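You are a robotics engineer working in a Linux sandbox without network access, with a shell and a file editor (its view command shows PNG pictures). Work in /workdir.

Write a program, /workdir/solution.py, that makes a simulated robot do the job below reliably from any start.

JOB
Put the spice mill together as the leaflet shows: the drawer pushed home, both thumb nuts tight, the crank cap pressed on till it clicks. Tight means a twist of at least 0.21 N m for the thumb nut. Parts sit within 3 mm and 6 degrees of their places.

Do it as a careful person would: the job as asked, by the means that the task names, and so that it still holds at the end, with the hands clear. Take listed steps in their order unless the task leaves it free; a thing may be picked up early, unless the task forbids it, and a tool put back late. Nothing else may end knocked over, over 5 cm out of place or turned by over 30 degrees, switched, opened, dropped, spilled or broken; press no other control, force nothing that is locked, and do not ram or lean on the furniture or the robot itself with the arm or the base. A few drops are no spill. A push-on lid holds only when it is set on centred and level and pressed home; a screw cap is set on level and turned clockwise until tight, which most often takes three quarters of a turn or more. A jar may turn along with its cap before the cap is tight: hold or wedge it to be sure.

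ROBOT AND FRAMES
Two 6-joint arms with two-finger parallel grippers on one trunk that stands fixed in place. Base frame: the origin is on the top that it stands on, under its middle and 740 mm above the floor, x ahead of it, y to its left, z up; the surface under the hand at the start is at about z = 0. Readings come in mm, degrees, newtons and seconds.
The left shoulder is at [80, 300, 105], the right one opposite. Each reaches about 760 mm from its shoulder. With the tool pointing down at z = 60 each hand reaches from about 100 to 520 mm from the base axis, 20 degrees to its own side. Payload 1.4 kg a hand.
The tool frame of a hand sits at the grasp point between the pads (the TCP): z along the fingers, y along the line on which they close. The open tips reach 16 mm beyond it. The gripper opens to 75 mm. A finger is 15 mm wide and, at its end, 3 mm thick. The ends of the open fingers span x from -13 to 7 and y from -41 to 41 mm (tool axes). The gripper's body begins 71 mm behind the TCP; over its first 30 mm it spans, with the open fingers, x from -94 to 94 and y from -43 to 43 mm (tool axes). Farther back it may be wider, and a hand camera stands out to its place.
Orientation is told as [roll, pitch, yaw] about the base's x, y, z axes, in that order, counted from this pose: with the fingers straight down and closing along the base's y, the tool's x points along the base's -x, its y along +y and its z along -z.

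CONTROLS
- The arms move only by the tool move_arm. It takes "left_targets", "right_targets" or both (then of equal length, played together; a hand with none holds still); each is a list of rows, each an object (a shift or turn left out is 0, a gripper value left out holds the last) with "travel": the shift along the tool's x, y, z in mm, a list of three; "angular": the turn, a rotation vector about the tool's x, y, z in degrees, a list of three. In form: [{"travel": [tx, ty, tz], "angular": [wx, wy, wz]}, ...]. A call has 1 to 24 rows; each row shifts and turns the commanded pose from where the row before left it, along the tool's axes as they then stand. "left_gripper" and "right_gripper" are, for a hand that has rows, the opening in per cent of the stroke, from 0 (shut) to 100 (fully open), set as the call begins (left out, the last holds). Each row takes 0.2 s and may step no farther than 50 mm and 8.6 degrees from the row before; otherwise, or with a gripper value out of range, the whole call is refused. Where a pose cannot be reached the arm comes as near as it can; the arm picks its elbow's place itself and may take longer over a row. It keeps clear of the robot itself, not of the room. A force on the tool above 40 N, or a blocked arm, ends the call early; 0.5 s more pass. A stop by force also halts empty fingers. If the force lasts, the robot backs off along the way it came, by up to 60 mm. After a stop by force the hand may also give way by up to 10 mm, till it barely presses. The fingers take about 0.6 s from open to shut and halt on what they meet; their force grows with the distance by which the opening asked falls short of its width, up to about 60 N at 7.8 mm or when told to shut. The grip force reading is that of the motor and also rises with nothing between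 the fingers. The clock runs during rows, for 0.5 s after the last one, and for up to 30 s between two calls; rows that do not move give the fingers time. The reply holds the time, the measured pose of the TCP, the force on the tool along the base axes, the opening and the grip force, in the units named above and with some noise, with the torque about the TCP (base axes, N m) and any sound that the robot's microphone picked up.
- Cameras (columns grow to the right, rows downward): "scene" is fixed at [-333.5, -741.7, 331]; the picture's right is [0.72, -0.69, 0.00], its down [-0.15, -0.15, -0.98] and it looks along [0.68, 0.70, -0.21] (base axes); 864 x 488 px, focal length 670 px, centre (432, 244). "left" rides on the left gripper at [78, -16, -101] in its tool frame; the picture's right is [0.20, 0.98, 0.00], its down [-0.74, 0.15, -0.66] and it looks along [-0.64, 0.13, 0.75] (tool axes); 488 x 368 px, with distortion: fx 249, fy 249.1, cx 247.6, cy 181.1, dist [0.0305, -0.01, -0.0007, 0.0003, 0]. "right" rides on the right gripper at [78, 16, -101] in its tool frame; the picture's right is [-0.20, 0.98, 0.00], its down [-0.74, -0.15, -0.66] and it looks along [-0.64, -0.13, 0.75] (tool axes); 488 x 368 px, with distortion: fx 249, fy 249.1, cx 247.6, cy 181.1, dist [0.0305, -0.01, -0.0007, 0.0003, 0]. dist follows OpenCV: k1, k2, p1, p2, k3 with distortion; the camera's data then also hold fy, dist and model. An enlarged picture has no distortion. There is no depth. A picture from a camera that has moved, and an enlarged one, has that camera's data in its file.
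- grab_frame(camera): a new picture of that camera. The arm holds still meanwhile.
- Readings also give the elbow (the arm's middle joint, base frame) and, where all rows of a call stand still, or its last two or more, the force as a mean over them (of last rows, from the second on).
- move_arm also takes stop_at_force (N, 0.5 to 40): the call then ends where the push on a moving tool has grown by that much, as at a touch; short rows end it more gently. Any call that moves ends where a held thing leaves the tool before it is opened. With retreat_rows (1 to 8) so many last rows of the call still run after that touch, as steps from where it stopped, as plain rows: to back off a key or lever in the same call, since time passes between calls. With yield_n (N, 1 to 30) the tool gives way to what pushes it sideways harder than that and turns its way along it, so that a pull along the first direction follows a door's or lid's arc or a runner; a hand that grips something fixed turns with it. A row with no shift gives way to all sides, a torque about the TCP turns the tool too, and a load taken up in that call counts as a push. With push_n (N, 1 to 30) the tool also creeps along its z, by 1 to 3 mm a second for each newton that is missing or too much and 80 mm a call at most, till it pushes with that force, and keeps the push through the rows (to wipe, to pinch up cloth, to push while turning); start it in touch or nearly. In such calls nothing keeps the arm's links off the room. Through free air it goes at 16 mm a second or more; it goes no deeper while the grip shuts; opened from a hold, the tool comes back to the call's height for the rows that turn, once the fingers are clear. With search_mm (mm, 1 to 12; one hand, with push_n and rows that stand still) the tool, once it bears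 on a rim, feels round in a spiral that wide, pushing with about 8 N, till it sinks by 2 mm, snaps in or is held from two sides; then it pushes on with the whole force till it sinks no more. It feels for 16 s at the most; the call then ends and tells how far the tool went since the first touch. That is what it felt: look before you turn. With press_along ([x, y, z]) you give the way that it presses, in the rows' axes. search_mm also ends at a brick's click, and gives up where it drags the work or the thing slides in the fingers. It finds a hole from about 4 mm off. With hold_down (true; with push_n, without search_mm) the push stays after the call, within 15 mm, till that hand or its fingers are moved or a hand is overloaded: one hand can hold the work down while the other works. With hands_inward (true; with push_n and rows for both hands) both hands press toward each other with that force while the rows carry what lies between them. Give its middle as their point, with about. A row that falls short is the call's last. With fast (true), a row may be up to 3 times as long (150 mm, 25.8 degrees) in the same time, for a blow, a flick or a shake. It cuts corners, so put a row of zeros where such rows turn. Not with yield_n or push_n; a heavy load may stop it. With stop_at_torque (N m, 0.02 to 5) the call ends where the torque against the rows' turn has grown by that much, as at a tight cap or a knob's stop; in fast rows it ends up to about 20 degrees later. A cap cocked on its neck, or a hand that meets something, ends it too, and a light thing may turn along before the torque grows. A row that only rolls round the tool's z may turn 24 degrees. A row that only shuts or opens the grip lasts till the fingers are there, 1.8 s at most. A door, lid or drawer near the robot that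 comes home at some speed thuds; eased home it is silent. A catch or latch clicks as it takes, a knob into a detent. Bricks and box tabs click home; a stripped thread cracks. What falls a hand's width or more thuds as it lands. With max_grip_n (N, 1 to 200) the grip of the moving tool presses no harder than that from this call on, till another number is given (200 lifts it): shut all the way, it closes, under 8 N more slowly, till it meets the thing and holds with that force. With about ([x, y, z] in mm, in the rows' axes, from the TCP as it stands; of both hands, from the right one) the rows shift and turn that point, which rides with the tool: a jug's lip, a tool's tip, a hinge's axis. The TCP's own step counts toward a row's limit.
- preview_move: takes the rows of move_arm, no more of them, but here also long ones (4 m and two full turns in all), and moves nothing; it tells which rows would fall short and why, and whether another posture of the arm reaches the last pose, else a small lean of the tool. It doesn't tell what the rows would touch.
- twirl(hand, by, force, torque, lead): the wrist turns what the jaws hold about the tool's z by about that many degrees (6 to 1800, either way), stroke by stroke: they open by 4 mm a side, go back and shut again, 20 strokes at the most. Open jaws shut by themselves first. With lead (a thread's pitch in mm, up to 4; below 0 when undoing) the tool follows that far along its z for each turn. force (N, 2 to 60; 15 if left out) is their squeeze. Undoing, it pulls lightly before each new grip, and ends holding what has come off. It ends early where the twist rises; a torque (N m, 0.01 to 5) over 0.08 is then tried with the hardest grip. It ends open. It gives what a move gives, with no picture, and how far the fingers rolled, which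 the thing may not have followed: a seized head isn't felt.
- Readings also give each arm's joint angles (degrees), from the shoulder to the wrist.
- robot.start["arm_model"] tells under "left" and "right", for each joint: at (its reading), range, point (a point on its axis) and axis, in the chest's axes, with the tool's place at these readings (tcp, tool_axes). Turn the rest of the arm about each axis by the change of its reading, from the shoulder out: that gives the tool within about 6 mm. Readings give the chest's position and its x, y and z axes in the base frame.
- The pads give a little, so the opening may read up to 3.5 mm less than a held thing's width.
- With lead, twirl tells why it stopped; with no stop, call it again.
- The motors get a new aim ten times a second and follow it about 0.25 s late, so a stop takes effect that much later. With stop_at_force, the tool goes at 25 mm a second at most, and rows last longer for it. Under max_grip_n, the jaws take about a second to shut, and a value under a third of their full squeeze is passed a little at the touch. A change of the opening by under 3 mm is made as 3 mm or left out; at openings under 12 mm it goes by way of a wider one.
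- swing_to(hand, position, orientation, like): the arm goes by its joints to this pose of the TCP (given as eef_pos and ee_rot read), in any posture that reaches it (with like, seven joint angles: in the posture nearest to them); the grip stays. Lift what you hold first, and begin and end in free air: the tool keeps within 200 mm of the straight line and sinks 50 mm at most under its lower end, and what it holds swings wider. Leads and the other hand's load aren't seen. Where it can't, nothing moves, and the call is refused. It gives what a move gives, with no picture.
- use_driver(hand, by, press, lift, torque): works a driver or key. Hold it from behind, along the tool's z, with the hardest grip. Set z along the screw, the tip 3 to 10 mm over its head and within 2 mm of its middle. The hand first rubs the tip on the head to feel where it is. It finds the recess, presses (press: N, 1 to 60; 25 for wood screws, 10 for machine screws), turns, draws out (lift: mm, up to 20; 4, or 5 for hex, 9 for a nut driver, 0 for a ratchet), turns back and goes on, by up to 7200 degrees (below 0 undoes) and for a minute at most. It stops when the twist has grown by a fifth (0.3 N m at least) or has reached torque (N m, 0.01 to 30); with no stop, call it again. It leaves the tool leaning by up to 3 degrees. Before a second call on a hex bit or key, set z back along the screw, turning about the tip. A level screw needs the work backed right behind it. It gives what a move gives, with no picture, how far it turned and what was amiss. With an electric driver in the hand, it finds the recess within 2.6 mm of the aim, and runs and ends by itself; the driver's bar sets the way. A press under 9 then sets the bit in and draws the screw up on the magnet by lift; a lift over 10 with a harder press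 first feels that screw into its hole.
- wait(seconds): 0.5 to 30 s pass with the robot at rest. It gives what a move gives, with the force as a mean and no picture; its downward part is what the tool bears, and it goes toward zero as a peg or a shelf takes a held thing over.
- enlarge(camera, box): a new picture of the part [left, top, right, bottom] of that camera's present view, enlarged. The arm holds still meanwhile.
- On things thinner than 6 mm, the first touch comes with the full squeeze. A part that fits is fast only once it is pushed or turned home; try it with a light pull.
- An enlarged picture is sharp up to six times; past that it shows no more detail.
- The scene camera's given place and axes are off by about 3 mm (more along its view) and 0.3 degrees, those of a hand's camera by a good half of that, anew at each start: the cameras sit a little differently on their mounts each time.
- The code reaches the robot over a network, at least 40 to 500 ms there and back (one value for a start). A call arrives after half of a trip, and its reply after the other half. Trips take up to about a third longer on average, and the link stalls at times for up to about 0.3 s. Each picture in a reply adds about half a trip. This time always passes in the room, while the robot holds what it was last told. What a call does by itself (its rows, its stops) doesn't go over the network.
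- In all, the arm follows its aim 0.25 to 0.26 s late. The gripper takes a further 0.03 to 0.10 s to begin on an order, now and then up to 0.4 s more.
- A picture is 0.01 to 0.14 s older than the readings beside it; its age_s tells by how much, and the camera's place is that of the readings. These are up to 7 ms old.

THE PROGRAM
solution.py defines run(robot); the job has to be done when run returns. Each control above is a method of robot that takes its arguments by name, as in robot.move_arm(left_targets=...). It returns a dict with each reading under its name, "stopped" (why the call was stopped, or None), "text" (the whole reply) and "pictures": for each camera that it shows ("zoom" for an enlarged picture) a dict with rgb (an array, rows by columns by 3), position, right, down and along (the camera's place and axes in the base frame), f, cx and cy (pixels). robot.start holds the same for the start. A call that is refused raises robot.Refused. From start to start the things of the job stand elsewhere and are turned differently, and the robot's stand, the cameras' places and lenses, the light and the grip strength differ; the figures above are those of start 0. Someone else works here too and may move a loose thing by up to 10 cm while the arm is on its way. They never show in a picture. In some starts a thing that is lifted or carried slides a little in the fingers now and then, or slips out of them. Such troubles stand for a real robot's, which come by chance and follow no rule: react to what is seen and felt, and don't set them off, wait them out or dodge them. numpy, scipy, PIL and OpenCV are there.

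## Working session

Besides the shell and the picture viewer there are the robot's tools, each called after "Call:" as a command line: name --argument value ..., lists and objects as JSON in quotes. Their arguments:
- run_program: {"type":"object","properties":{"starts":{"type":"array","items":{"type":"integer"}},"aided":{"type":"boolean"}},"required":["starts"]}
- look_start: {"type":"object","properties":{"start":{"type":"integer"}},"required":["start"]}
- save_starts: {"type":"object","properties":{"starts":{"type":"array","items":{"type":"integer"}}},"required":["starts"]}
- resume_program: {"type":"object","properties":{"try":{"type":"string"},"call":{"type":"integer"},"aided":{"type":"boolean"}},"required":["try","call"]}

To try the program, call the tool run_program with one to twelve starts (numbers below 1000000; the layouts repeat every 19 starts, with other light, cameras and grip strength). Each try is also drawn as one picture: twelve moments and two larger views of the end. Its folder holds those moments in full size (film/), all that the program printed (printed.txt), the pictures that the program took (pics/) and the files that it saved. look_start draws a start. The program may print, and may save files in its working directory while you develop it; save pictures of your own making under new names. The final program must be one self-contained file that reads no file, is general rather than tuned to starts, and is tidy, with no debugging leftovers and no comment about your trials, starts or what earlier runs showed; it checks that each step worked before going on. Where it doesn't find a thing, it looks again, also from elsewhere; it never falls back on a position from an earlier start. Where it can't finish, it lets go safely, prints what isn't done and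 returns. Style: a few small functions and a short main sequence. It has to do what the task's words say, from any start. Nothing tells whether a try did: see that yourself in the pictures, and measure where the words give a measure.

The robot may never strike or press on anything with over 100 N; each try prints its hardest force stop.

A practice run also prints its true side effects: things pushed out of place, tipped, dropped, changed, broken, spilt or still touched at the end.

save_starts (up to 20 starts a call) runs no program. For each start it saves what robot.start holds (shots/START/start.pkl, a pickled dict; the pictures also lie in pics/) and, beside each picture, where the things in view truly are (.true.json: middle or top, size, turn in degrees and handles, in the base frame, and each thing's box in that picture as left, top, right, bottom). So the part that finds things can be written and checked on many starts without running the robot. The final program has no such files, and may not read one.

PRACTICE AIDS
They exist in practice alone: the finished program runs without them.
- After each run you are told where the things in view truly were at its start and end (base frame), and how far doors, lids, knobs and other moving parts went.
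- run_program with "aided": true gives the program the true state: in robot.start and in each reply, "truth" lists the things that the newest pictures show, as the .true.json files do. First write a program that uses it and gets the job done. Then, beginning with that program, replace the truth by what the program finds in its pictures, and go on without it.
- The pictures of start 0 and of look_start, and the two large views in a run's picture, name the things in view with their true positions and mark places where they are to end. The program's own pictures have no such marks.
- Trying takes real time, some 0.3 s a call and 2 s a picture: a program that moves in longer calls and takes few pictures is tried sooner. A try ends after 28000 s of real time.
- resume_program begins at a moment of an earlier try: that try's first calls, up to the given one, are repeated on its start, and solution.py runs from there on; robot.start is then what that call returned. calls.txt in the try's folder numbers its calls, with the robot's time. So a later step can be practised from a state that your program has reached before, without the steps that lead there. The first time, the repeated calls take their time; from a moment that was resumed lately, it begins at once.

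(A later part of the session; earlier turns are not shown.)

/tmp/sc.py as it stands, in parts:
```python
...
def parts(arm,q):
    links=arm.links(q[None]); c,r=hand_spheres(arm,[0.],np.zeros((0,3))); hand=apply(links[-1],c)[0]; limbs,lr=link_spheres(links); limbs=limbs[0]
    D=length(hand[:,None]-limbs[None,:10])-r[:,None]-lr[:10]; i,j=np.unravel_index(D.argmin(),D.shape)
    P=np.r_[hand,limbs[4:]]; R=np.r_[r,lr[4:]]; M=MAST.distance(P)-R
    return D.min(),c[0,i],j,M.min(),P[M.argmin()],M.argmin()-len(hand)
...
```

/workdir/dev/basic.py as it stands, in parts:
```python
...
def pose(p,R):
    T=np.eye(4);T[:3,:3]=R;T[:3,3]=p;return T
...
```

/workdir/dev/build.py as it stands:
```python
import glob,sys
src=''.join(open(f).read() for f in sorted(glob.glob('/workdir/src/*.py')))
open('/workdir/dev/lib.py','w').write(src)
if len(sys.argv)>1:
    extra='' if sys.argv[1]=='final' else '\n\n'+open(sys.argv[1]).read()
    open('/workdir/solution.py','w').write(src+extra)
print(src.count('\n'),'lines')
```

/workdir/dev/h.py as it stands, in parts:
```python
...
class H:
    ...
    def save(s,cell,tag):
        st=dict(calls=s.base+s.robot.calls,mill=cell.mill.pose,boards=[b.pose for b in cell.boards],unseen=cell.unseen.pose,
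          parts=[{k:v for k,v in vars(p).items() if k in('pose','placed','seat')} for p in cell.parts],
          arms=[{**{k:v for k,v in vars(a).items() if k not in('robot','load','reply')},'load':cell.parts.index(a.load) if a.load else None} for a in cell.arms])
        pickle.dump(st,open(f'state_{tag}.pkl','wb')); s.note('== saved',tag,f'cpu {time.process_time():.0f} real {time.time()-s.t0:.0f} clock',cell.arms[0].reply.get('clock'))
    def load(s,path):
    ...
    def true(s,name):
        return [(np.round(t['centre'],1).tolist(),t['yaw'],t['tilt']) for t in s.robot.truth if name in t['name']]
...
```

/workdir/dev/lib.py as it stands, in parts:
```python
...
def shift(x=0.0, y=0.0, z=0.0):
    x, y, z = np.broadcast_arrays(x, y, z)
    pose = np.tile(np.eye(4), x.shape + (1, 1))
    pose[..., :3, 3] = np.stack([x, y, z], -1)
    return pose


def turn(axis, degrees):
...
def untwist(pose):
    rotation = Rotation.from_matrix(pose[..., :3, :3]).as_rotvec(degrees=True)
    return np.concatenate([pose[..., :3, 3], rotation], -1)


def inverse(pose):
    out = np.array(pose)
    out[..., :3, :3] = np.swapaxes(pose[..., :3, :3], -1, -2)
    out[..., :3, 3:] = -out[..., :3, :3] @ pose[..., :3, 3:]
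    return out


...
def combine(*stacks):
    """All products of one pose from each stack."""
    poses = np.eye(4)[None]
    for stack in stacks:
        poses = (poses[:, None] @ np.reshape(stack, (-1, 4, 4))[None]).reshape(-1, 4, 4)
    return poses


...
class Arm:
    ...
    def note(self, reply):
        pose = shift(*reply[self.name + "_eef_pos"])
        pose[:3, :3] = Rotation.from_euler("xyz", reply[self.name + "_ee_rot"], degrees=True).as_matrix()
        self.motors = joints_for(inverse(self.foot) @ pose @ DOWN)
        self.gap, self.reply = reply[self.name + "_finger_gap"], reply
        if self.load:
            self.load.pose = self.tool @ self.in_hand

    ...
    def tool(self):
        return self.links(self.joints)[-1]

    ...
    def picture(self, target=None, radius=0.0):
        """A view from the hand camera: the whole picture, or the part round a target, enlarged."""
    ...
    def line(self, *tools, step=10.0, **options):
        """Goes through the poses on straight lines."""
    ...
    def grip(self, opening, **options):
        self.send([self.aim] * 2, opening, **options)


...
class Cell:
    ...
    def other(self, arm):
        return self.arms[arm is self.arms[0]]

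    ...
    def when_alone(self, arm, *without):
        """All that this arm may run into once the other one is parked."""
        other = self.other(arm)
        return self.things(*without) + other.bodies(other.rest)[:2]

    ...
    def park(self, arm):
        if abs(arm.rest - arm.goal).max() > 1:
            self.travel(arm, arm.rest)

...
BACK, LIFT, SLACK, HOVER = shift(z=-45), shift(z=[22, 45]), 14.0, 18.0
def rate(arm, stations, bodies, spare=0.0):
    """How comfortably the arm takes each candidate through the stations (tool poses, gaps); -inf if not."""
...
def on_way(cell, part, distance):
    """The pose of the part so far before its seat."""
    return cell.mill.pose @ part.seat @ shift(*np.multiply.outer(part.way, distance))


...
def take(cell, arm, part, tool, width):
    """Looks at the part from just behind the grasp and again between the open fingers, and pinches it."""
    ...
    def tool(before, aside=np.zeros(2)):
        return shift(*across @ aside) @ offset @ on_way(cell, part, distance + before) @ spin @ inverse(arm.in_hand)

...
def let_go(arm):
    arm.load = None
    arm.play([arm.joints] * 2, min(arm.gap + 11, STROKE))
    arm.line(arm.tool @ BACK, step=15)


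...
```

```bash
cd /workdir && for r in 023 025 026 027 028; do echo == $r; cut -c1-190 runs/${r}_start3/notes.txt | tail -62; done | head -230
```

```text
== 023
296 pick nut right 18.10 [ 0.7 -0.1 -0.7] -0.74
300 slid [-0.5 -1.8 -0.5]
300 fit nut 0.63 [-1.5 0.2 0.4 -0. -0.1 -0.1]
302 slid [0.3 1.4 0.1]
302 fit nut 0.66 [-0.5 0.1 0.1 -0.1 -0. -0. ]
306 at grasp [ 0.9 -1.1 0.2 0.1 0.1 0.2] [ 9.7 0. 18.9]
307 gripped 26.70 28.00 50.80 [ 0.3 -0.7 0.1 -0.  0.  0.2]
309 slid [0.2 0.6 0.3]
309 fit nut 0.68 [ 0.2 -0.1 -0.1 -0.1 -0. -0.1]
309 weight nut 0.86 [ 0.3 0.1 -0.4 -0.4 -0.1 -0.1]
309 sweep [-inf -inf -inf -inf -inf -inf -inf -inf -inf -inf 5.8 5.8 5.8 5.8 -inf 5.6 5.8 5.8 4.7 -inf -inf -inf -inf -inf]
309 k 13 45
314 mill 0.42 [ 0.2 1.8 -0. -0.  0. -0.9]
314 anchor 0.57 [-0.  0.2 0. -0.  0.1 -0. ]
314 anchor 0.65 [ 0.2 -0.2 1.1 0.2 0. -0.1]
314 fit nut 0.50 [ 0.1 0.3 -1.2 -0.2 -0.1 -0. ]
316 hover [ 0.1 0.6 17.4 0. -0.1 -0.1] [2.1 0.9 0. ] 5.00 [([389.0, 8.0, 185.0], -166.0, 0), ([447.0, -298.0, 19.0], -18.0, 0)] 26.70 50.70
318 down12 [-0.4 1. 11.1 0. -0.1 -0.1] [1. 0.8 0.7] -3.00 [([389.0, 8.0, 179.0], -166.0, 0), ([447.0, -298.0, 19.0], -18.0, 0)] 26.70 50.30
320 down9 [ 0.4 0.7 8.  0.1 -0.3 -0. ] [2. 1.8 0.9] -2.00 [([389.0, 8.0, 176.0], -166.0, 0), ([447.0, -298.0, 19.0], -18.0, 0)] 26.70 50.60
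322 down6 [ 0.2 0.1 5.3 0.1 -0.3 0. ] [1.5 0.4 0.5] 2.00 [([388.0, 8.0, 173.0], -166.0, 0), ([447.0, -298.0, 19.0], -18.0, 0)] 26.70 50.90
324 down3 [-0.3 1.5 5.6 0.1 -0.2 -0.1] [1. 1.4 2.6] -3.00 [([388.0, 8.0, 173.0], -165.0, 0), ([447.0, -298.0, 19.0], -18.0, 0)] 26.70 50.80
326 turned [ -0.5  0.  5.1 -0.1  0.1 -44.7] [-1. -2.7 -1.2] 6.00 [([388.0, 8.0, 173.0], 150.0, 0), ([447.0, -298.0, 19.0], -18.0, 0)] 27.00 18.10
329 back [ 0.4 -0.  5.9 -0. -0.1 -0.1] [1.4 1.5 1.9] -3.00 [([388.0, 8.0, 173.0], 150.0, 0), ([447.0, -298.0, 19.0], -18.0, 0)] 38.00 0.20
332 shut [-0.1 0.2 5.9 0. -0.1 0. ] [1.6 1.3 0. ] -1.00 [([388.0, 8.0, 173.0], 150.0, 0), ([447.0, -298.0, 19.0], -18.0, 0)] 27.30 13.40
334 turned [ -0.7  0.1  5.3 -0.1  0. -44.8] [ 0.2 -1.8 0.4] 8.00 [([388.0, 8.0, 173.0], 105.0, 0), ([447.0, -298.0, 19.0], -18.0, 0)] 27.30 13.70
337 back [-0.8 0.6 6.  0.1 -0.2 -0. ] [0.1 2.3 0.7] -2.00 [([388.0, 8.0, 173.0], 105.0, 0), ([447.0, -298.0, 19.0], -18.0, 0)] 38.30 0.00
340 shut [-0.3 0.3 6.  0.1 0.  0.3] [0.6 1.6 0.8] 1.00 [([388.0, 8.0, 173.0], 105.0, 0), ([447.0, -298.0, 19.0], -18.0, 0)] 26.70 11.00
342 turned [ -1.2 -0.2  5.4 -0.2  0.2 -44.8] [ 0.3 -2.9 1. ] 4.00 [([388.0, 8.0, 173.0], 60.0, 0), ([447.0, -298.0, 19.0], -18.0, 0)] 26.40 11.00
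345 back [-0.2 0.1 5.8 0.1 -0.2 -0.1] [1.8 2.2 0.7] -4.00 [([388.0, 8.0, 173.0], 60.0, 0), ([447.0, -298.0, 19.0], -18.0, 0)] 37.40 0.00
348 shut [-0.2 -0.1 5.9 -0.2 0.2 0.1] [0.9 1.4 0.6] -2.00 [([388.0, 8.0, 173.0], 60.0, 0), ([447.0, -298.0, 19.0], -18.0, 0)] 26.40 15.10
350 turned [ -1.  -0.2  5.3 -0.3 -0.2 -44.7] [-0.6 -2.5 0. ] 4.00 [([388.0, 8.0, 173.0], 17.0, 0), ([447.0, -298.0, 19.0], -18.0, 0)] 26.40 14.40
353 back [-0.8 -0.3 5.9 -0.  0.1 0.1] [0.7 2. 0.5] -3.00 [([388.0, 8.0, 173.0], 17.0, 0), ([447.0, -298.0, 19.0], -18.0, 0)] 38.30 0.10
356 shut [-1.3 0.3 5.2 -0.3 -0.1 0.2] [ 0.4 0.7 -0.9] -3.00 [([388.0, 8.0, 173.0], 17.0, 0), ([447.0, -298.0, 19.0], -18.0, 0)] 27.00 14.20
358 turned [ -1.5  0.3  4.4 -0.3  0.3 -44.9] [-0.1 -2.1 0.5] 5.00 [([388.0, 8.0, 173.0], -27.0, 0), ([447.0, -298.0, 19.0], -18.0, 0)] 27.00 13.80
361 back [-1.6 1.6 4.2 -0.1 -0.4 -0.2] [0.2 1.1 0.4] -2.00 [([388.0, 8.0, 173.0], -27.0, 0), ([447.0, -298.0, 19.0], -18.0, 0)] 38.00 0.00
364 shut [-1.  0.9 4.4 -0.1 -0.2 0.1] [0.7 2.3 1.9] 1.00 [([388.0, 8.0, 173.0], -27.0, 0), ([447.0, -298.0, 19.0], -18.0, 0)] 27.30 15.30
366 turned [ -1.2 -0.1  4.  -0.1  0.2 -44.6] [ 0. -3.6 -0.2] 9.00 [([388.0, 8.0, 173.0], -72.0, 0), ([447.0, -298.0, 19.0], -18.0, 0)] 27.30 15.20
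369 back [-0.7 0.1 3.3 -0.1 -0.2 -0.2] [1.6 1.8 0.4] -1.00 [([388.0, 8.0, 173.0], -72.0, 0), ([447.0, -298.0, 19.0], -18.0, 0)] 38.30 0.10
372 shut [-0.7 0.2 3.3 -0. -0.2 0.1] [ 1.5 1.6 -0.2] -3.00 [([388.0, 8.0, 173.0], -72.0, 0), ([447.0, -298.0, 19.0], -18.0, 0)] 26.70 14.60
374 turned [ -1.  0.3  2.5 -0.1  0.1 -44.7] [-0.6 -2.6 -0.1] 8.00 [([388.0, 8.0, 173.0], -117.0, 0), ([447.0, -298.0, 19.0], -18.0, 0)] 26.70 14.80
377 back [-1.3 -0.4 3.4 0.  0.  0. ] [0.5 2.3 0.3] -5.00 [([388.0, 8.0, 173.0], -117.0, 0), ([447.0, -298.0, 19.0], -18.0, 0)] 37.70 0.00
380 shut [-2.8 1.5 2.6 -0.3 0.  0.1] [0.3 2. 0.4] -3.00 [([388.0, 8.0, 173.0], -117.0, 0), ([447.0, -298.0, 19.0], -18.0, 0)] 26.40 14.90
382 turned [ -2.  0.7  2.4 -0.2  0.3 -44.6] [-0.1 -1.8 -0.2] 8.00 [([388.0, 8.0, 172.0], -162.0, 0), ([447.0, -298.0, 19.0], -18.0, 0)] 26.40 14.00
385 back [-0.8 -0.6 2.6 -0.2 -0.3 -0.2] [1.6 2.8 0.7] -1.00 [([388.0, 8.0, 172.0], -162.0, 0), ([447.0, -298.0, 19.0], -18.0, 0)] 38.30 0.00
388 shut [-1.7 1.1 2.9 -0.3 0.  0.1] [0.2 1.7 1.5] -7.00 [([388.0, 8.0, 172.0], -161.0, 0), ([447.0, -298.0, 19.0], -18.0, 0)] 27.00 14.30
388 == saved x cpu 9 real 196 clock 610.30
== 025
392 left 8 1 32 [ 0.7 0.2 -0.7] 8.44 8
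392 right 7 6 24 [ 0.  0.6 -0.8] 7.86 7
396 slid [-0.2 0.1 -0.6]
396 fit nut 0.63 [ 0. -0.1 -0.1 0.2 -0.2 0. ]
398 slid [-0. -0. -0.2]
398 fit nut 0.63 [-0.1 0. -0. -0.1 0.2 0. ]
402 at grasp [ 3.6 0.2 0.8 -0.2 0.1 0.3] [ 8.2 0. 17.5]
403 gripped 26.10 28 44.50 [ 3.7 0.3 0.8 -0.2 0.1 0.3]
406 turned [ -0.7  -0.6  -0.1  -0.2  -0.4 -104.6] [-0.9 -0.6 -0.1] 6.00 [([447.0, -298.0, 19.0], -18.0, 0)] 26.70 13.00 
410 turned [ -0.3  0.3  -2.9  0.5  0.1 -104.9] [-2.5 0.5 -0.4] 8.00 [([447.0, -298.0, 19.0], -18.0, 0)] 27.00 11.90 
414 turned [ -0.3  0.9  -3.1  0.5  -0.1 -104.5] [-2.4 0.3 -0.2] 7.00 [([447.0, -298.0, 19.0], -18.0, 0)] 27.30 11.70 
418 turned [ -0.3  0.6  -3.   0.5  0.1 -104.5] [-2.8 0.6 0.3] 5.00 [([447.0, -298.0, 19.0], -18.0, 0)] 27.30 12.10 
422 turned [ -0.3  0.8  -3.1  0.6  0.3 -104.7] [-2.2 1. -0.7] 4.00 [([447.0, -298.0, 19.0], -18.0, 0)] 27.50 10.30 
426 turned [ -0.3  0.  -3.2  0.3  -0.2 -104.7] [-2.3 0.7 -0.3] 6.00 [([447.0, -298.0, 19.0], -18.0, 0)] 27.50 14.80 
430 turned [ -0.5  -0.2  -3.5  0.6  0.1 -104.5] [-2.6 1.5 0.9] 6.00 [([447.0, -298.0, 19.0], -18.0, 0)] 27.50 14.60 
434 turned [ -1.  -0.1  -3.3  0.3  -0. -104.5] [-3.5 1.1 -0.1] 6.00 [([447.0, -298.0, 19.0], -18.0, 0)] 27.30 14.50 
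438 turned [ -0.6  0.6  -2.7  0.6  0.3 -104.5] [-1.3 1.3 -0.1] 6.00 [([447.0, -298.0, 19.0], -18.0, 0)] 27.00 8.60 
442 turned [ -0.7  0.1  -3.4  0.4  0.2 -104.5] [-3.8 2.2 0.3] 7.00 [([447.0, -298.0, 19.0], -18.0, 0)] 26.40 9.00 
446 turned [ -0.5  0.2  -3.2  0.8  0.4 -104.7] [-2.1 0.8 0.8] 7.00 [([447.0, -298.0, 19.0], -18.0, 0)] 26.40 14.40 
450 turned [ -0.4  -0.7  -3.1  0.4  -0.3 -104.5] [-1.5 0.8 -0.3] 7.00 [([447.0, -298.0, 19.0], -18.0, 0)] 26.70 8.00 
454 turned [ -0.1  0.3  -3.   0.6  0.1 -104.7] [-0.2 0.8 -0.1] 5.00 [([447.0, -298.0, 19.0], -18.0, 0)] 27.00 11.00 
458 turned [ -0.7  -0.9  -3.4  0.4  -0.1 -104.3] [-0.9 0.2 -0.1] 9.00 [([447.0, -298.0, 19.0], -18.0, 0)] 27.00 11.50 
462 turned [ -0.8  -1.1  -3.4  0.8  -0.1 -104.5] [-2.6 -0.5 0. ] 7.00 [([447.0, -298.0, 19.0], -18.0, 0)] 27.30 11.70 
466 turned [ -1.3  -2.  -3.2  0.5  -0.1 -104.7] [-2.2 0.8 -0.1] 6.00 [([447.0, -298.0, 19.0], -18.0, 0)] 27.30 11.10 
470 turned [ -0.6  -1.3  -3.3  0.4  0.1 -104.3] [-2.5 0.9 0.3] 6.00 [([447.0, -298.0, 19.0], -18.0, 0)] 27.50 11.50 
474 turned [ -1.5  -5.4  -3.  -0.5  -0.4 -104.8] [-3.8 0.4 -0.5] 16.00 [([447.0, -298.0, 19.0], -18.0, 0)] 26.70 9.90 
478 turned [ -1.4  -5.4  -3.2  0.1  -1.1 -104.9] [-2.3 0.2 0.2] 5.00 [([447.0, -298.0, 19.0], -18.0, 0)] 26.70 10.50 
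== 026
392 left 8 1 32 [ 0.7 0.2 -0.7] 8.44 8
392 right 7 6 24 [ 0.  0.6 -0.8] 7.86 7
396 slid [-0.1 -0.3 -0.7]
396 fit nut 0.62 [-0.  0. -0.  0.1 -0.2 0. ]
398 slid [-0.1 0.3 -0. ]
398 fit nut 0.62 [ 0.1 -0.1 -0.1 0.  0.2 0. ]
402 at grasp [ 1.5 -0.6 0.7 0.1 0. -0.2] [ 8.2 0. 17.5]
403 gripped 26.10 28 44.00 [ 1.7 0.  0.6 0. -0.1 0.1]
405 turned [ -0.1  -1.  -0.5  -0.5  -0.3 -104.6] [-2.6 -0.7 -0.2] 6.00  26.10 54.60 
408 turned [  0.3  -0.4  -0.5  -0.3  -0.2 -104.8] [-2.3 -0.7 0.1] 7.00  26.40 45.70 
411 turned [  0.1  0.4  -1.4  -0.3  -0.2 -104.5] [-2.7 -0.1 -0.2] 8.00  26.40 44.50 
414 turned [  0.1  -0.2  -1.4  -0.4  -0.3 -104.4] [-1. -1.2 -0.9] 8.00  26.70 45.20 
417 turned [  0.1  -0.7  -2.  -0.7  -0.4 -104.4] [-1.1 -2.2 -0.2] 5.00  26.70 50.00 
421 stopped [ 0.4 0.4 -1.4 -0.4 -0.2 -1. ] [0. 0.8 0.8] -3.00 [([447.0, -298.0, 19.0], -18.0, 0)] 27.00 50.20 topped in row 3 (left hand): the torque grew by the amount asked; the commanded 
421 == saved y cpu 4 real 149 clock 796.00
423 again [ 1.4 0.1 1.7 -0.4 -0.2 0.5] [-1.3 1.7 0.1] -4.00  26.70 49.50 
424 a2 [ 1.4 0.1 1.7 -0.2 -0.2 -1.2] [ 1.2 -0.9 1.8] 6.00  26.70 48.80 
425 a4 [ 1.5 0.1 1.6 -0.2 -0.1 -3. ] [-0.4 -1.6 1.4] 7.00  26.70 49.20 
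426 a6 [ 1.5 0.2 1.2 -0.3 -0. -4.8] [-0.8 -0.8 1.3] 6.00  26.70 48.60 
427 a8 [ 1.5 0.2 1.3 -0.3 -0. -6.6] [-0.6 -1.5 1.2] 7.00  26.70 48.50 
429 a10 [ 1.4 0.1 1.4 -0.2 0.1 -8.6] [ 0. -0.3 0.9] 1.00 [([447.0, -298.0, 19.0], -18.0, 0)] 26.70 49.20 
430 a12 [ 1.5  0.  1.5 -0.3  0. -11.5] [ 0.4 -2.2 0.8] 7.00  26.70 49.20 
431 a14 [ 1.4  0.  1.6 -0.2  0.1 -12.9] [-0.7 -1.5 1.3] 10.00  26.70 48.60 
432 a16 [ 1.4 -0.3  1.7 -0.2  0. -15. ] [-0.6 -1.5 1.5] 9.00  26.70 49.30 
433 a18 [ 1.5 -0.4  1.9 -0.3  0. -17.2] [-0.1 -1.8 0.7] 7.00  26.70 48.40 
435 a20 [ 1.3 -0.5  2.  -0.3 -0.1 -19.4] [ 1.7 -3.1 2. ] 6.00 [([447.0, -298.0, 19.0], -18.0, 0)] 26.70 48.60 
436 a22 [ 1.5 -0.5  1.7 -0.3 -0.1 -21.1] [-1. -1.7 1.9] 8.00  26.70 49.00 
437 a24 [ 1.6 -0.6  1.9 -0.3 -0.1 -23. ] [ 0.1 -2.3 1.7] 6.00  26.70 48.80 
438 a26 [ 1.5 -0.6  1.9 -0.3 -0.2 -25.4] [ 1.4 -1.8 1.9] 8.00  26.70 49.10 
439 a28 [ 1.4 -0.8  1.7 -0.2  0.1 -27.1] [-0.5 -0.9 1.9] 8.00  26.70 49.10 
441 a30 [ 1.4 -0.8  1.9 -0.2 -0. -29.2] [ 0.6 -1.2 1.5] 3.00 [([447.0, -298.0, 19.0], -18.0, 0)] 26.70 48.30 
442 a32 [ 1.3 -0.8  1.8 -0.3 -0.1 -31.5] [-0.3 -1.3 1.6] 7.00  26.70 48.70 
443 a34 [ 1.3 -0.9  2.  -0.3 -0.1 -33.4] [ 1.1 -1.2 1.2] 3.00  26.70 48.90 
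444 a36 [ 1.3 -0.8  1.8 -0.3 -0.1 -35.6] [ 0. -1. -0.1] 4.00  26.70 48.90 
445 a38 [ 1.3 -0.8  1.8 -0.3 -0.1 -37.7] [ 1.2 -1.4 0.9] 5.00  26.70 48.80 
== 027
392 right 7 6 24 [ 0.  0.6 -0.8] 7.86 7
396 slid [-0.2 -0.2 -0.9]
396 fit nut 0.63 [-0.  0.  0.  0.1 -0.2 -0. ]
398 slid [-0. 0. -0.]
398 fit nut 0.62 [ 0. -0.  0.  0.  0.1 0. ]
400 at grasp [ 0.3 0.5 -0.8 -0.3 0.1 0.2] [ 8.2 0. 17.5]
401 gripped 26.10 28 54.80 [ 0.5 0. -1.1 -0.2 0.1 0.2]
403 turned [ -0.1  -0.2  -0.4  -0.3  -0.1 -104.3] [-1.8 -0.3 0. ] 4.00  25.80 53.80 
406 turned [ -0.   0.2  -0.4  -0.5  -0.1 -104.1] [-1.7 0.2 0.9] 5.00  26.10 45.70 
409 turned [  0.2  0.3  -1.  -0.1  -0.2 -104.3] [-2.6 -1.4 -0.3] 5.00  26.40 45.70 
412 turned [ -0.1  -0.2  -1.6  -0.2  -0.2 -104.5] [-3.  0.2 0.1] 6.00  26.70 45.30 
415 turned [  0.1  0.1  -1.8  -0.2  0.1 -104.3] [-3.7 0.4 1. ] 6.00  26.70 49.60 
418 turned [  0.2  -0.  -2.2  -0.1  -0.1 -104.5] [-2.5 -0.5 -0.2] 7.00  26.70 49.80 
421 turned [ -0.2  -0.1  -2.5  -0.1  0. -104.3] [-2.5 0.2 -0.3] 7.00  26.70 49.10 
424 turned [ -0.2  0.2  -2.4  -0.1  0. -104.1] [-2.1 0.5 -0.1] 8.00  26.70 48.40 
427 turned [  0.2  -0.1  -2.9  -0.2  -0.1 -104.7] [-3.1 -0.2 0.1] 5.00  26.10 47.60 
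430 turned [ -0.3  -0.5  -3.2  0.1  -0. -104.4] [-0.4 -0.7 -1. ] 3.00  25.80 53.90 
433 turned [ -0.2  -0.4  -3.5  0.2  -0.1 -104.6] [-2.  0.2 0.3] 6.00  25.80 44.90 
436 turned [ -0.5  -0.6  -4.1  0.2  0.1 -104.4] [ 0.  0.8 -0.5] 6.00  26.10 45.10 
439 turned [ -0.1  -0.3  -5.1  0.3  0.1 -104.7] [-3.3 1.7 0.1] 3.00  26.40 45.80 
442 turned [ -0.3  -0.6  -4.7  0.  -0.1 -104.5] [-1.8 0.9 0.2] 5.00  26.40 45.60 
445 turned [ -0.2  -0.3  -5.6  0.6  0.2 -105. ] [-4.5 2.1 -0.6] 6.00  26.70 50.60 
448 turned [ -0.2  -0.5  -4.9  0.2  0.2 -104.4] [-1.9 0.3 0.4] 5.00  26.70 50.10 
451 turned [ -0.2  -0.1  -6.5  0.4  0.4 -104.5] [-2.4 -0.3 0.2] 5.00  27.00 50.50 
454 turned [ -0.5  -1.6  -5.6  -0.1  0.6 -104.4] [-2.1 0.8 0.8] 12.00  26.10 54.80 
457 turned [ -0.5  -1.6  -5.5  -0.4  0.4 -104.4] [-2.7 0.5 0.1] 10.00  26.10 55.20 
460 turned [ -0.8  -2.2  -5.8  -0.3  0.4 -104.5] [-3.6 0.9 0.4] 9.00  26.10 54.90 
463 turned [ -0.9  -2.8  -5.8  -0.4  0.5 -104.5] [-3.2 0.1 0.6] 11.00  26.10 54.40 
466 turned [ -0.5  -2.2  -5.7  -0.7  0.4 -103.7] [-1.7 0.3 -0.1] 30.00  26.70 55.00 
469 turned [ -0.7  -3.5  -6.9  -0.6  0.5 -103.9] [-3.4 0.8 -0.3] 28.00  26.70 49.70 
472 turned [ -0.9  -3.3  -6.8  -0.4  0.6 -104.1] [-4.7 0. -1. ] 31.00  26.70 49.90 
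473 == saved y cpu 5 real 555 clock 980.10
475 again [-1. -0.6 -7.1 0.7 0.  0.1] [-0.7 2.6 -0.3] -4.00  26.70 48.80 
476 a2 [ 0.4 0.3 -6.9 0.7 0.1 -1. ] [ 0.4 -2.7 2.6] 19.00  26.70 48.50 
477 a4 [ 0.5 0.1 -6.9 0.7 0.1 -2.9] [-1.4 -0.5 2.2] 7.00  26.40 47.80 
478 a6 [ 1.1 0.1 -6.8 0.8 0.2 -4.8] [-1.4 0.  1.2] 7.00  26.10 46.70 
479 a8 [ 1.5 -0. -6.8 0.7 0.2 -6.9] [-0.4 -2.4 1.9] 7.00  26.10 45.80 
481 a10 [ 1.7 -0.1 -6.5 0.7 0.2 -8.7] [ 0.5 -2.7 2.4] 24.00 [([389.0, 8.0, 167.0], 146.0, 0), ([447.0, -298.0, 19.0], -18.0, 0), ([371.0, -39.0, 87.0], -91.0, 0)] 26.10 46.20 
482 a12 [ 1.4 -0.3 -6.5  0.6  0.2 -11.2] [ 0.8 -0.8 2.4] 15.00  26.10 45.70 
483 a14 [ 1.5 -0.4 -6.7  0.7  0.2 -12.8] [ 0.1 -0.3 2.5] 10.00  26.10 46.10 
484 a16 [ 1.4 -0.6 -6.8  0.7  0.1 -14.8] [ 0.4 -0.7 2.3] 11.00  26.10 45.70 
485 a18 [ 1.3 -0.3 -6.8  0.6  0.1 -16.6] [-1.4 0.1 3.1] 10.00  26.10 45.50 
487 a20 [ 1.3 -0.4 -6.7  0.4  0.3 -18.4] [-0.1 -1.6 2.7] 29.00 [([389.0, 8.0, 167.0], 138.0, 0), ([447.0, -298.0, 19.0], -18.0, 0), ([371.0, -39.0, 87.0], -91.0, 0)] 26.10 45.80 
488 a22 [ 1.3 -0.9 -6.9 -0.  -0.1 -20.3] [-0.6 -0.3 -0.2] 35.00  25.80 45.40 
489 a24 [ 1.3 -1.1 -7.1 -0.2  0.1 -21.6] [-2.3 -0.3 2. ] 51.00  26.10 45.30 
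490 a26 [ 1.6 -1.4 -6.9 -0.6 -0. -23.5] [-0.1 -1.  1.3] 55.00  26.10 46.00 
491 a28 [ 2.  -1.7 -6.9 -0.7  0.2 -25. ] [-0.2 -3.7 2. ] 70.00  26.10 46.20 
493 a30 [ 2.3 -1.9 -7.  -0.9  0.3 -27. ] [-1.6 -0.9 2. ] 57.00 [([389.0, 8.0, 167.0], 137.0, 0), ([447.0, -298.0, 19.0], -18.0, 0), ([371.0, -39.0, 87.0], -91.0, 0)] 26.10 46.50 
494 a32 [ 2.5 -2.2 -7.  -0.8  0.4 -29.6] [-0.9 0.3 2.6] 25.00  26.40 47.60 
495 a34 [ 2.2 -2.4 -6.8 -0.5  0.4 -32.4] [ 0.6 -1.  2.2] 21.00  26.40 47.40 
496 a36 [ 2.1 -2.4 -6.9 -0.4  0.4 -33.9] [0. 0.3 2.1] 14.00  26.40 46.80 
497 a38 [ 1.9 -2.7 -6.8 -0.4  0.4 -36.3] [-0.6 -0.2 2.1] 17.00  26.40 47.30 
499 a40 [ 2.1 -2.6 -6.7 -0.4  0.2 -38.6] [ 0.4 -0.1 1.2] 14.00 [([389.0, 8.0, 167.0], 127.0, 0), ([447.0, -298.0, 19.0], -18.0, 0), ([371.0, -39.0, 87.0], -91.0, 0)] 26.40 47.10 
500 a42 [ 2.1 -2.8 -6.8 -0.4  0.3 -40.4] [0.2 0.9 1.9] 19.00  26.40 47.50 
501 a44 [ 1.5 -3.1 -6.8 -0.4  0.3 -42.6] [ 1.4 -0.3 0.3] 13.00  26.40 47.40 
502 a46 [ 2.1 -2.8 -6.8 -0.4  0.3 -44.5] [-0.6 -0.6 2.2] 25.00  26.40 47.50 
503 a48 [ 1.3 -3.4 -6.9 -0.4  0.3 -46.6] [ 0. -0.4 2.1] 12.00  26.40 47.60 
505 a50 [ 1.7 -3.1 -6.9 -0.4  0.4 -48.2] [ 0.2 -0.5 1.3] 16.00 [([389.0, 8.0, 167.0], 117.0, 0), ([447.0, -298.0, 19.0], -18.0, 0), ([371.0, -39.0, 87.0], -91.0, 0)] 26.40 47.00 
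506 a52 [ 1.7 -3.1 -6.8 -0.4  0.4 -50.3] [ 1.4 -1.6 1.9] 32.00  26.40 47.50 
507 a54 [ 1.9 -3.3 -6.9 -0.6  0.5 -51.9] [-0.1 -2.7 -0.2] 58.00  26.40 47.40 
508 a56 [ 1.7 -3.4 -7.  -0.6  0.6 -53.3] [-0.8 -0.1 -0.1] 57.00  26.40 48.70 
509 a58 [ 2.1 -3.2 -6.7 -0.7  0.6 -55.5] [ 0.1 -2.9 1.4] 64.00  26.70 49.40 
== 028
479 start [ -0.6  -2.  -3.6 -105. ] [ 1.6 -0.4 0.5] -1.00 [150. -91.] 39.70 
```

```bash
cd /workdir && cat > dev/t10.py <<'EOF'
def run(robot):
    import sys,traceback; sys.path.insert(0,'/workdir/dev')
    import h
    H=h.H(globals(),robot); cell=H.load('/workdir/runs/023_start3/state_x.pkl')
    part=cell.parts[8]; arm=cell.arms[1]; arm.grip(40,max_grip_n=200); let_go(arm); part.pose=on_way(cell,part,6); cell.park(cell.arms[0])
    best=[]
    for a in cell.arms:
        tools=combine(part.pose,part.spins,part.grasps); w=np.full(len(tools),28.)
        r=rate(a,[(tools,w+16),(shift(z=-5.5)@tools,w+16),(tools@BACK,w+14)],cell.when_alone(a,part),1.5).reshape(24,-1)
        ok=np.isfinite(r); runs=np.cumprod([np.roll(ok,n,0) for n in range(24)],0).sum(0)
        score=runs+part.merits; k,g=np.unravel_index(score.argmax(),score.shape)
        note(a.name,runs[k,g],k,g,tools.reshape(24,-1,4,4)[k,g][:3,2],part.merits[g],runs.max()); best.append((score.max(),a,k,g,runs[k,g]))
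    _,arm,k,g,n=max(best,key=lambda b:b[0]); span=(n-1)*15; spin=part.spins[k]; cell.park(cell.other(arm))
    take(cell,arm,part,part.pose@spin@part.grasps[g],28)
    part.pose=part.pose@spin; arm.in_hand=inverse(part.grasps[g]); P=part.pose; part.weight=0
    T=lambda z,a=0:shift(z=z)@P@turn(Z,-a)@inverse(arm.in_hand)
    rel=lambda:untwist(inverse(P)@arm.tool@arm.in_hand)
    def tell(tag,look=False):
        tq=arm.reply[arm.name+'_ft_torque'][2]*100
        if look: arm.picture(part.middle,40)
        note(tag,rel()[[0,1,2,5]],arm.reply[arm.name+'_force'],tq,[[t[0][2],t[1]] for t in H.true('nut')+H.true('mill body') if t[0][2]>50] if look else '',arm.gap,arm.reply[arm.name+'_finger_force'],arm.reply['text'].split('chest axes')[-1][55:])
    z=0; done=0; saved=False
    while done<2350:
        slow=done+span>1740
        if slow and not saved: H.save(cell,'z'); pickle=__import__('pickle'); pickle.dump((P,g,span,z,done,arm.name),open('z.pkl','wb')); saved=True
        arm.grip(18)
        try:
            if slow:
                for a in range(5,span+1,5): arm.line(T(z,a)); tell(f'{done+a}',True)
            else:
                arm.line(*[T(z,a) for a in range(0,span+1,15)],step=24); tell(f'{done+span}',True)
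        except Trouble as e:
            tell('stopped '+str(e),True); break
        done+=span; z=max(z-span/360,-5)
        arm.grip(44); arm.line(*[T(z,a) for a in range(span,-1,-15)],step=24)
        if done>2000: break
    arm.grip(44); let_go(arm); arm.picture()
EOF
python3 dev/build.py dev/t10.py
```

```text
1184 lines
```

Call:
resume_program --try "023_start3" --call 388 --aided true

```text
start 3: the program ran to its end; ended at 1068 s after 240 calls; force stops 0; side effects: none; picture: runs/029_start3/film.png
truly, at the start (base frame, mm): spice drawer middle [311.0, 249.0, 35.0], turned -173.0 degrees; brass bush middle [244.0, 164.0, 21.0], turned 32.0 degrees; burr shaft middle [504.0, 207.0, 78.0], turned 145.0 degrees; ring burr middle [454.0, 339.0, 31.0], turned 116.0 degrees; copper hopper middle [358.0, 142.0, 36.0], turned 109.0 degrees; black pillar middle [465.0, -374.0, 48.0], turned -90.0 degrees; black pillar middle [465.0, -434.0, 48.0], turned -90.0 degrees; bridge bar middle [265.0, -325.0, 24.0], turned -90.0 degrees; white spacer middle [365.0, -446.0, 19.0], turned 159.0 degrees; red grind ring middle [216.0, -303.0, 15.0], turned -52.0 degrees; mill crank middle [400.0, -314.0, 41.0], turned -90.0 degrees; thumb nut middle [479.0, -247.0, 19.0], turned 161.0 degrees; thumb nut middle [447.0, -298.0, 19.0], turned -18.0 degrees; red crank cap middle [308.0, -456.0, 21.0], turned 112.0 degrees; cream burr board middle [368.0, 251.0, 14.0], turned -87.0 degrees; cream parts board middle [365.0, -355.0, 13.0], turned -90.0 degrees
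truly, at the end (base frame, mm): spice drawer middle [360.0, -39.0, 35.0], turned -92.0 degrees; burr shaft middle [388.0, -40.0, 133.0], turned 134.0 degrees; ring burr middle [388.0, -40.0, 91.0], turned 89.0 degrees; copper hopper middle [388.0, -41.0, 128.0], turned 59.0 degrees; black pillar middle [389.0, 8.0, 116.0], turned -91.0 degrees; black pillar middle [387.0, -88.0, 116.0], turned -1.0 degrees; bridge bar middle [388.0, -40.0, 156.0], turned -92.0 degrees; white spacer middle [365.0, -446.0, 19.0], turned 159.0 degrees; red grind ring middle [216.0, -303.0, 15.0], turned -52.0 degrees; mill crank middle [400.0, -314.0, 41.0], turned -90.0 degrees; thumb nut middle [389.0, 8.0, 167.0], turned 130.0 degrees; thumb nut middle [447.0, -298.0, 19.0], turned -18.0 degrees; red crank cap middle [308.0, -456.0, 21.0], turned 112.0 degrees; mill body middle [371.0, -39.0, 87.0], turned -91.0 degrees; cream burr board middle [368.0, 251.0, 14.0], turned -87.0 degrees; cream parts board middle [365.0, -355.0, 13.0], turned -90.0 degrees
```

```bash
cd /workdir && cut -c1-170 runs/029_start3/notes.txt
```

```text
392 left 8 1 32 [ 0.7 0.2 -0.7] 8.44 8
392 right 7 6 272 [ 0.  0.6 -0.8] 6.27 7
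396 slid [-0.3 -0.3 -1.6]
396 fit nut 0.62 [ 0.2 0. -0.1 0.1 -0.2 0. ]
398 slid [-0.1 0.3 -0.2]
398 fit nut 0.57 [0.1 0.1 0. 0. 0.1 0. ]
401 at grasp [ 0.4 0.4 0.7 -0.1 0. -0.1] [ 8.2 0. 17.5]
402 gripped 26.10 28 43.70 [ 0.5 0.2 0.7 -0.1 0. -0.2]
405 105 [  0.  -0.4  -1.3 -104.6] [-2.2 -0.5 0.2] 7.00 [[172. 93.]
 [ 87. -91.]] 25.80 54.30 
410 210 [  0.4  0.7  -1.2 -104.8] [-1. -0.7 -0.2] 3.00 [[172. -13.]
 [ 87. -91.]] 26.10 45.30 
415 315 [  0.2  0.9  -1.5 -104.4] [-2.2 -0.1 -0.7] 7.00 [[ 172. -119.]
 [ 87. -91.]] 26.40 44.80 
420 420 [  0.2  0.5  -2.9 -104.2] [-0.9 -0.7 0. ] 2.00 [[171. 136.]
 [ 87. -91.]] 26.70 45.60 
425 525 [  0.3  0.7  -2. -104.1] [-0.4 -1.3 -1.2] 7.00 [[171. 32.]
 [ 87. -91.]] 26.70 49.80 
430 630 [  0.5  0.9  -3.3 -104.2] [-0.4 -0.9 0.8] 4.00 [[171. -73.]
 [ 87. -91.]] 27.00 51.30 
435 735 [  0.2  0.  -4.1 -104.6] [-3.4 0.1 -0.3] 6.00 [[ 170. -178.]
 [ 87. -91.]] 27.00 49.10 
440 840 [  0.2  0.7  -3.3 -104.1] [-1.9 -0.7 0.3] 8.00 [[170. 79.]
 [ 87. -91.]] 26.70 48.40 
445 945 [  0.2  -0.3  -5. -104.4] [-0.7 -0.9 0. ] 4.00 [[170. -24.]
 [ 87. -91.]] 26.40 47.50 
450 1050 [  0.3  -0.5  -3.9 -104.5] [-2.3 1.1 -0.6] 5.00 [[ 169. -128.]
 [ 87. -91.]] 25.80 54.30 
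455 1155 [  0.2  -0.4  -5.4 -104.5] [-0.6 -0.9 -0.3] 7.00 [[169. 127.]
 [ 87. -91.]] 25.80 44.50 
460 1260 [  0.3  0.3  -5.5 -104.8] [-2.6 0.3 0.3] 7.00 [[169. 20.]
 [ 87. -91.]] 26.10 44.30 
465 1365 [  0.2  -0.8  -6.5 -104.6] [-2.1 -0.7 0.2] 5.00 [[169. -86.]
 [ 87. -91.]] 26.10 44.40 
470 1470 [ -0.2  -1.  -6.5 -104.3] [-1.3 -1.4 -0.4] 4.00 [[168. 166.]
 [ 87. -91.]] 26.10 44.80 
475 1575 [  0.2  -0.2  -6.3 -104.2] [ 0. -3.2 -0.5] 7.00 [[168. 59.]
 [ 87. -91.]] 26.40 44.60 
480 1680 [  0.2  -0.8  -6.6 -104.5] [-2. -0.5 0.6] 7.00 [[168. -47.]
 [ 87. -91.]] 26.40 45.20 
482 == saved z cpu 6 real 389 clock 922.50
485 1685 [ 0.5 0.3 -6.4 -4.2] [-0.7 -1.8 1.2] 3.00 [[168. -52.]
 [ 87. -91.]] 26.70 45.40 
487 1690 [ 0.5 -0.1 -6.4 -9.8] [-0.3 -0.5 0.1] 9.00 [[168. -57.]
 [ 87. -91.]] 26.70 44.80 
489 1695 [ 0.6 -0.  -6.2 -14.9] [-1.2 -0.7 0. ] 7.00 [[168. -63.]
 [ 87. -91.]] 26.70 45.60 
491 1700 [ 0.6 -0.2 -6. -19.9] [ 1.2 -1.7 1.3] 8.00 [[168. -67.]
 [ 87. -91.]] 26.70 45.30 
493 1705 [ 0.7 -0.1 -5.8 -24.8] [ 1.2 -2.9 1.7] 5.00 [[168. -73.]
 [ 87. -91.]] 26.70 45.40 
495 1710 [ 0.7 -0.2 -5.8 -29.4] [ 1.8 -2.4 1.1] 7.00 [[168. -77.]
 [ 87. -91.]] 26.70 45.30 
497 1715 [ 0.7 -0.6 -6. -34.8] [ 0.9 -1.5 1.3] 4.00 [[168. -83.]
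 [ 87. -91.]] 26.70 44.70 
499 1720 [ 0.7 -0.7 -5.9 -39.9] [ 0.7 -1.8 0.8] 6.00 [[168. -88.]
 [ 87. -91.]] 26.70 45.40 
501 1725 [ 0.5 -0.5 -5.9 -44.9] [-0.3 -2.  0.5] 5.00 [[168. -93.]
 [ 87. -91.]] 26.70 45.00 
503 1730 [ 0.3 -0.6 -5.9 -49.7] [ 0.5 -0.9 2.1] 6.00 [[168. -98.]
 [ 87. -91.]] 26.70 44.80 
505 1735 [ 0.4 -0.5 -6. -54.9] [ 0.2 -0.7 0.4] 11.00 [[ 168. -103.]
 [ 87. -91.]] 26.70 45.60 
507 1740 [ 0.3 -0.4 -6. -59.5] [ 1.5 -3.6 -0.7] 7.00 [[ 168. -108.]
 [ 87. -91.]] 26.70 44.90 1.0]]
509 1745 [ 0.4 -0.7 -6.1 -65. ] [ 0.2 -2.2 -0.1] 6.00 [[ 168. -113.]
 [ 87. -91.]] 26.70 44.90 
511 1750 [ 0.4 -0.7 -6.4 -69.7] [-2.3 0.2 0.7] 10.00 [[ 168. -118.]
 [ 87. -91.]] 26.70 45.00 
513 1755 [ 0.2 -0.8 -6.3 -74.7] [-1.5 -0.3 0.9] 8.00 [[ 168. -123.]
 [ 87. -91.]] 26.70 44.70 
515 1760 [ 0.1 -1.  -6.5 -79.9] [-1.1 -0.4 -1.2] 7.00 [[ 167. -129.]
 [ 87. -91.]] 26.70 44.50 
517 1765 [ 0.2 -0.8 -6.6 -84.8] [-1.6 -0.2 0.1] 6.00 [[ 167. -134.]
 [ 87. -91.]] 26.70 44.80 
519 1770 [ 0.2 -0.8 -6.6 -89.9] [-2.3 0.2 -0.4] 12.00 [[ 167. -139.]
 [ 87. -91.]] 26.70 44.50 
521 1775 [ -0.1 -0.8 -6.6 -94.8] [-1.1 -1.1 0.1] 11.00 [[ 167. -144.]
 [ 87. -91.]] 26.70 44.50 
523 1780 [ 0.1 -0.8 -6.7 -99.5] [-1. -2.1 -0.2] 14.00 [[ 167. -148.]
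 [ 87. -91.]] 26.70 44.80 
525 1785 [  0.1  -0.8  -6.9 -104.4] [-1.2 -1.6 -0.6] 15.00 [[ 167. -153.]
 [ 87. -91.]] 26.70 44.40 
530 1790 [-0.7 0.4 -6.3 -4.3] [-0.8 -2.1 1.8] 11.00 [[ 167. -158.]
 [ 87. -91.]] 26.70 50.40 
532 1795 [-0.5 0.3 -6.3 -9.6] [ 0.3 -3.4 2.4] 29.00 [[ 167. -163.]
 [ 87. -91.]] 26.70 50.40 
534 1800 [ -0.4  0.3 -6.1 -14.3] [-0.1 -1.9 2.6] 16.00 [[ 167. -168.]
 [ 87. -91.]] 26.70 50.70 
536 1805 [ -0.3  0.1 -6.3 -19.2] [-0.1 -1.4 1. ] 16.00 [[ 167. -172.]
 [ 87. -91.]] 26.70 50.90 
538 1810 [ -0.4  0.1 -6.3 -23.8] [ 0.2 -1.2 2.1] 32.00 [[ 167. -177.]
 [ 87. -91.]] 26.70 51.00 
540 1815 [ -0.3  0.1 -6.3 -28.4] [-3.6 -0.9 2.5] 51.00 [[167. 180.]
 [ 87. -91.]] 26.70 51.20 1.0]]
542 1820 [ 0.5 -0.7 -6.2 -33.8] [ 0.6 -2.6 2. ] 29.00 [[167. 179.]
 [ 87. -91.]] 27.00 51.60 
544 1825 [ 1.3 -1.4 -6. -38.7] [ 2.4 -3.2 1.1] 29.00 [[167. 179.]
 [ 87. -91.]] 26.70 50.30 
546 1830 [ 1.5 -1.5 -6.1 -44.3] [ 1. -2.4 0.9] 11.00 [[167. 174.]
 [ 87. -91.]] 26.70 50.40 
548 1835 [ 1.3 -1.6 -6. -49.6] [ 2.1 -2.7 0.4] 10.00 [[167. 169.]
 [ 87. -91.]] 26.70 50.50 
550 1840 [ 1.3 -1.3 -6.3 -54.5] [-0.7 -1.  0.3] 12.00 [[167. 164.]
 [ 87. -91.]] 26.70 50.20 
552 1845 [ 1.2 -1.5 -6.2 -59.7] [ 2.4 -3.7 -1.4] 9.00 [[167. 159.]
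 [ 87. -91.]] 26.70 50.10 1.0]]
554 1850 [ 1.1 -1.7 -6.5 -64.7] [-0.9 -2.7 -0.9] 23.00 [[167. 154.]
 [ 87. -91.]] 26.70 50.30 
556 1855 [ 1.1 -2.3 -6.6 -69.7] [-2.7 -1.5 0.1] 21.00 [[167. 152.]
 [ 87. -91.]] 26.40 49.00 
558 1860 [ 1.4 -3.4 -6.5 -74.3] [ 1.5 -2.8 0.9] 21.00 [[167. 152.]
 [ 87. -91.]] 26.10 46.10 
560 1865 [ 1.1 -3.4 -6.7 -78.3] [-1.6 -1.7 -0.5] 39.00 [[167. 152.]
 [ 87. -91.]] 26.10 46.60 
562 1870 [ 0.3 -2.4 -6.7 -83. ] [-2. -2.5 0.1] 50.00 [[167. 152.]
 [ 87. -91.]] 26.40 48.20 
564 1875 [ 0.2 -1.5 -6.6 -88. ] [-2. -2.5 0.1] 48.00 [[167. 152.]
 [ 87. -91.]] 26.70 50.10 
566 1880 [ 0.2 -0.9 -6.8 -93.7] [-3.6 -1.8 -0.5] 51.00 [[167. 151.]
 [ 87. -91.]] 27.00 51.00 
568 1885 [ -0.1 -1.4 -6.7 -99. ] [-2.1 -2.1 -0.1] 32.00 [[167. 151.]
 [ 87. -91.]] 27.00 50.90 
570 1890 [ -0.2  -2.4  -6.4 -104.5] [-2.8 -2.  0.5] 30.00 [[167. 151.]
 [ 87. -91.]] 26.70 50.00 
575 1895 [ 1.5 0.4 -6.5 -4.5] [ 0.4 -4.1 2.1] 26.00 [[167. 151.]
 [ 87. -91.]] 26.10 46.40 
577 1900 [ 2.2 -0.1 -6.5 -8.4] [ 1.1 -4.9 1.3] 54.00 [[167. 151.]
 [ 87. -91.]] 26.10 46.40 
579 1905 [ 2.9 -0.6 -6.5 -12.7] [ 0. -3.9 1.3] 55.00 [[167. 151.]
 [ 87. -91.]] 26.40 47.70 
581 1910 [ 3.5 -1.2 -6.8 -17.5] [ 2. -3.6 0.6] 45.00 [[167. 151.]
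 [ 87. -91.]] 26.70 49.80 
583 1915 [ 4.6 -1.4 -6.7 -22.9] [ 1.1 -3.7 0.7] 42.00 [[167. 150.]
 [ 87. -91.]] 27.00 50.80 
585 1920 [ 4.1 -2.2 -6.5 -28.4] [ 2.4 -2.6 0.3] 36.00 [[167. 150.]
 [ 87. -91.]] 26.70 50.80 
587 1925 [ 3.8 -2.9 -6.6 -33.5] [ 2.5 -2.1 0.5] 15.00 [[167. 148.]
 [ 87. -91.]] 26.70 49.80 
589 1930 [ 3.6 -3.3 -6.4 -38.8] [ 1.5 -2.  1.4] 13.00 [[167. 143.]
 [ 87. -91.]] 26.70 50.10 
591 1935 [ 3.4 -3.6 -6.4 -44.1] [ 1.1 -2.8 0.2] 11.00 [[167. 138.]
 [ 87. -91.]] 26.70 49.60 
593 1940 [ 3.  -3.4 -6.5 -49.1] [ 2.5 -4.2 0.1] 11.00 [[167. 134.]
 [ 87. -91.]] 26.70 49.30 
595 1945 [ 2.8 -3.4 -6.2 -54.3] [ 2.3 -3.8 -0.1] 27.00 [[167. 130.]
 [ 87. -91.]] 26.40 49.20 
597 1950 [ 1.9 -3.1 -6.2 -59.6] [ 3.2 -3.7 -2.4] 15.00 [[167. 130.]
 [ 87. -91.]] 26.10 46.30 
599 1955 [ 1.3 -3.3 -6.3 -63.4] [ 1. -4.8 0.7] 40.00 [[167. 130.]
 [ 87. -91.]] 26.10 46.20 1.0]]
601 1960 [ 1.4 -2.5 -6.3 -67.9] [-3.8 -2.  0.1] 72.00 [[167. 130.]
 [ 87. -91.]] 26.10 47.40 
603 1965 [ 0.8 -2.  -6.5 -73. ] [-3.7 -2.1 0.6] 66.00 [[167. 130.]
 [ 87. -91.]] 26.70 49.70 
605 1970 [ 0.5 -1.7 -6.6 -78.1] [-1.8 -2.3 0.9] 49.00 [[167. 130.]
 [ 87. -91.]] 26.70 50.80 
607 1975 [ 0.4 -1.4 -6.8 -83.5] [-1. -1.9 0.5] 34.00 [[167. 130.]
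 [ 87. -91.]] 27.00 50.80 
609 1980 [ 0.5 -2.1 -6.5 -89.1] [-3.2 -2.1 -0.2] 35.00 [[167. 130.]
 [ 87. -91.]] 26.70 49.90 
611 1985 [ -0.1 -3.2 -6.7 -94.9] [-2.2 -2.2 -0.2] 17.00 [[167. 130.]
 [ 87. -91.]] 26.10 46.80 
613 1990 [ -0.5 -3.6 -6.7 -98.8] [-1.5 -2.5 -0.4] 32.00 [[167. 130.]
 [ 87. -91.]] 25.80 46.30 
615 1995 [ -0.3  -2.9  -6.5 -103.4] [-2.4 -2.7 -0.5] 49.00 [[167. 130.]
 [ 87. -91.]] 26.10 46.80 
620 2000 [-14.4  1.8 -6.2 -6.8] [-5.2 -2.3 3.8] -1.00 [[167. 130.]
 [ 87. -91.]] 22.90 32.50 1.0]]
622 2005 [-15.4  2.8 -6.2 -11.3] [-5.7 -0.8 2.8] 14.00 [[167. 130.]
 [ 87. -91.]] 22.30 29.60 1.0]]
624 stopped the left arm stopped: stopped in row 3 (left hand): the held thing left the tool; the commanded pose is now the measured one [-19.7  8.8 -8.7 -17.1] [-0.8 1.5
 [ 87. -91.]] 19.10 0.10 topped in row 3 (left hand): the held thing left the tool; the commanded pose is now the measured one
```

```bash
cd /workdir && ls runs/022_start3/pics | tail -12; ls runs/029_start3/pics | tail -8; python3 dev/cat.py 2 'runs/022_start3/fit0296*.jpg'; cat dev/cat.py dev/view.py; cat runs/029_start3/pics/$(ls runs/029_start3/pics | grep json | tail -1) | head -c 1500
```

```text
315_zoom.json
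315_zoom.png
316_zoom.json
316_zoom.png
325_zoom.json
325_zoom.png
326_zoom.json
326_zoom.png
335_zoom.json
335_zoom.png
336_zoom.json
336_zoom.png
675_zoom.json
675_zoom.png
677_zoom.json
677_zoom.png
679_zoom.json
679_zoom.png
683_left.json
683_left.png
import sys,glob,cv2; sys.path.insert(0,'/workdir/dev')
from view import sheet
fs=[f for a in sys.argv[2:] for f in sorted(glob.glob(a))]; ims=[]
for f in fs:
    i=cv2.imread(f)[...,::-1].copy(); cv2.putText(i,f.split('/')[-1],(20,14),0,.5,(255,255,0),1); ims.append(i)
sheet(ims,int(sys.argv[1]))
import numpy as np, cv2
def sheet(ims,cols,fn='/tmp/a.png',scale=1.,gain=True):
    h=max(i.shape[0] for i in ims); w=max(i.shape[1] for i in ims)
    W=np.zeros((h*((len(ims)+cols-1)//cols),w*cols,3),np.uint8)
    for k,i in enumerate(ims):
        W[(k//cols)*h:(k//cols)*h+i.shape[0],(k%cols)*w:(k%cols)*w+i.shape[1]]=i
        cv2.putText(W,str(k),((k%cols)*w+3,(k//cols)*h+14),0,.5,(255,255,0),1)
    if scale!=1: W=cv2.resize(W,None,fx=scale,fy=scale,interpolation=cv2.INTER_AREA if scale<1 else cv2.INTER_CUBIC)
    cv2.imwrite(fn,W[...,::-1])
def bright(i,t=200):
    return np.clip(i*(t/max(30,np.percentile(i.max(2),97))),0,255).astype(np.uint8)
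{"position": [215.9, 9.0, 223.3], "right": [-0.1296, 0.9856, -0.109], "down": [0.1102, 0.1236, 0.9862], "along": [0.9854, 0.1158, -0.1246], "f": 249.0, "cx": 247.6, "cy": 181.1, "fy": 249.1, "dist": [0.0305, -0.01, -0.0007, 0.0003, 0], "model": "radial", "age_s": 0.042}
```

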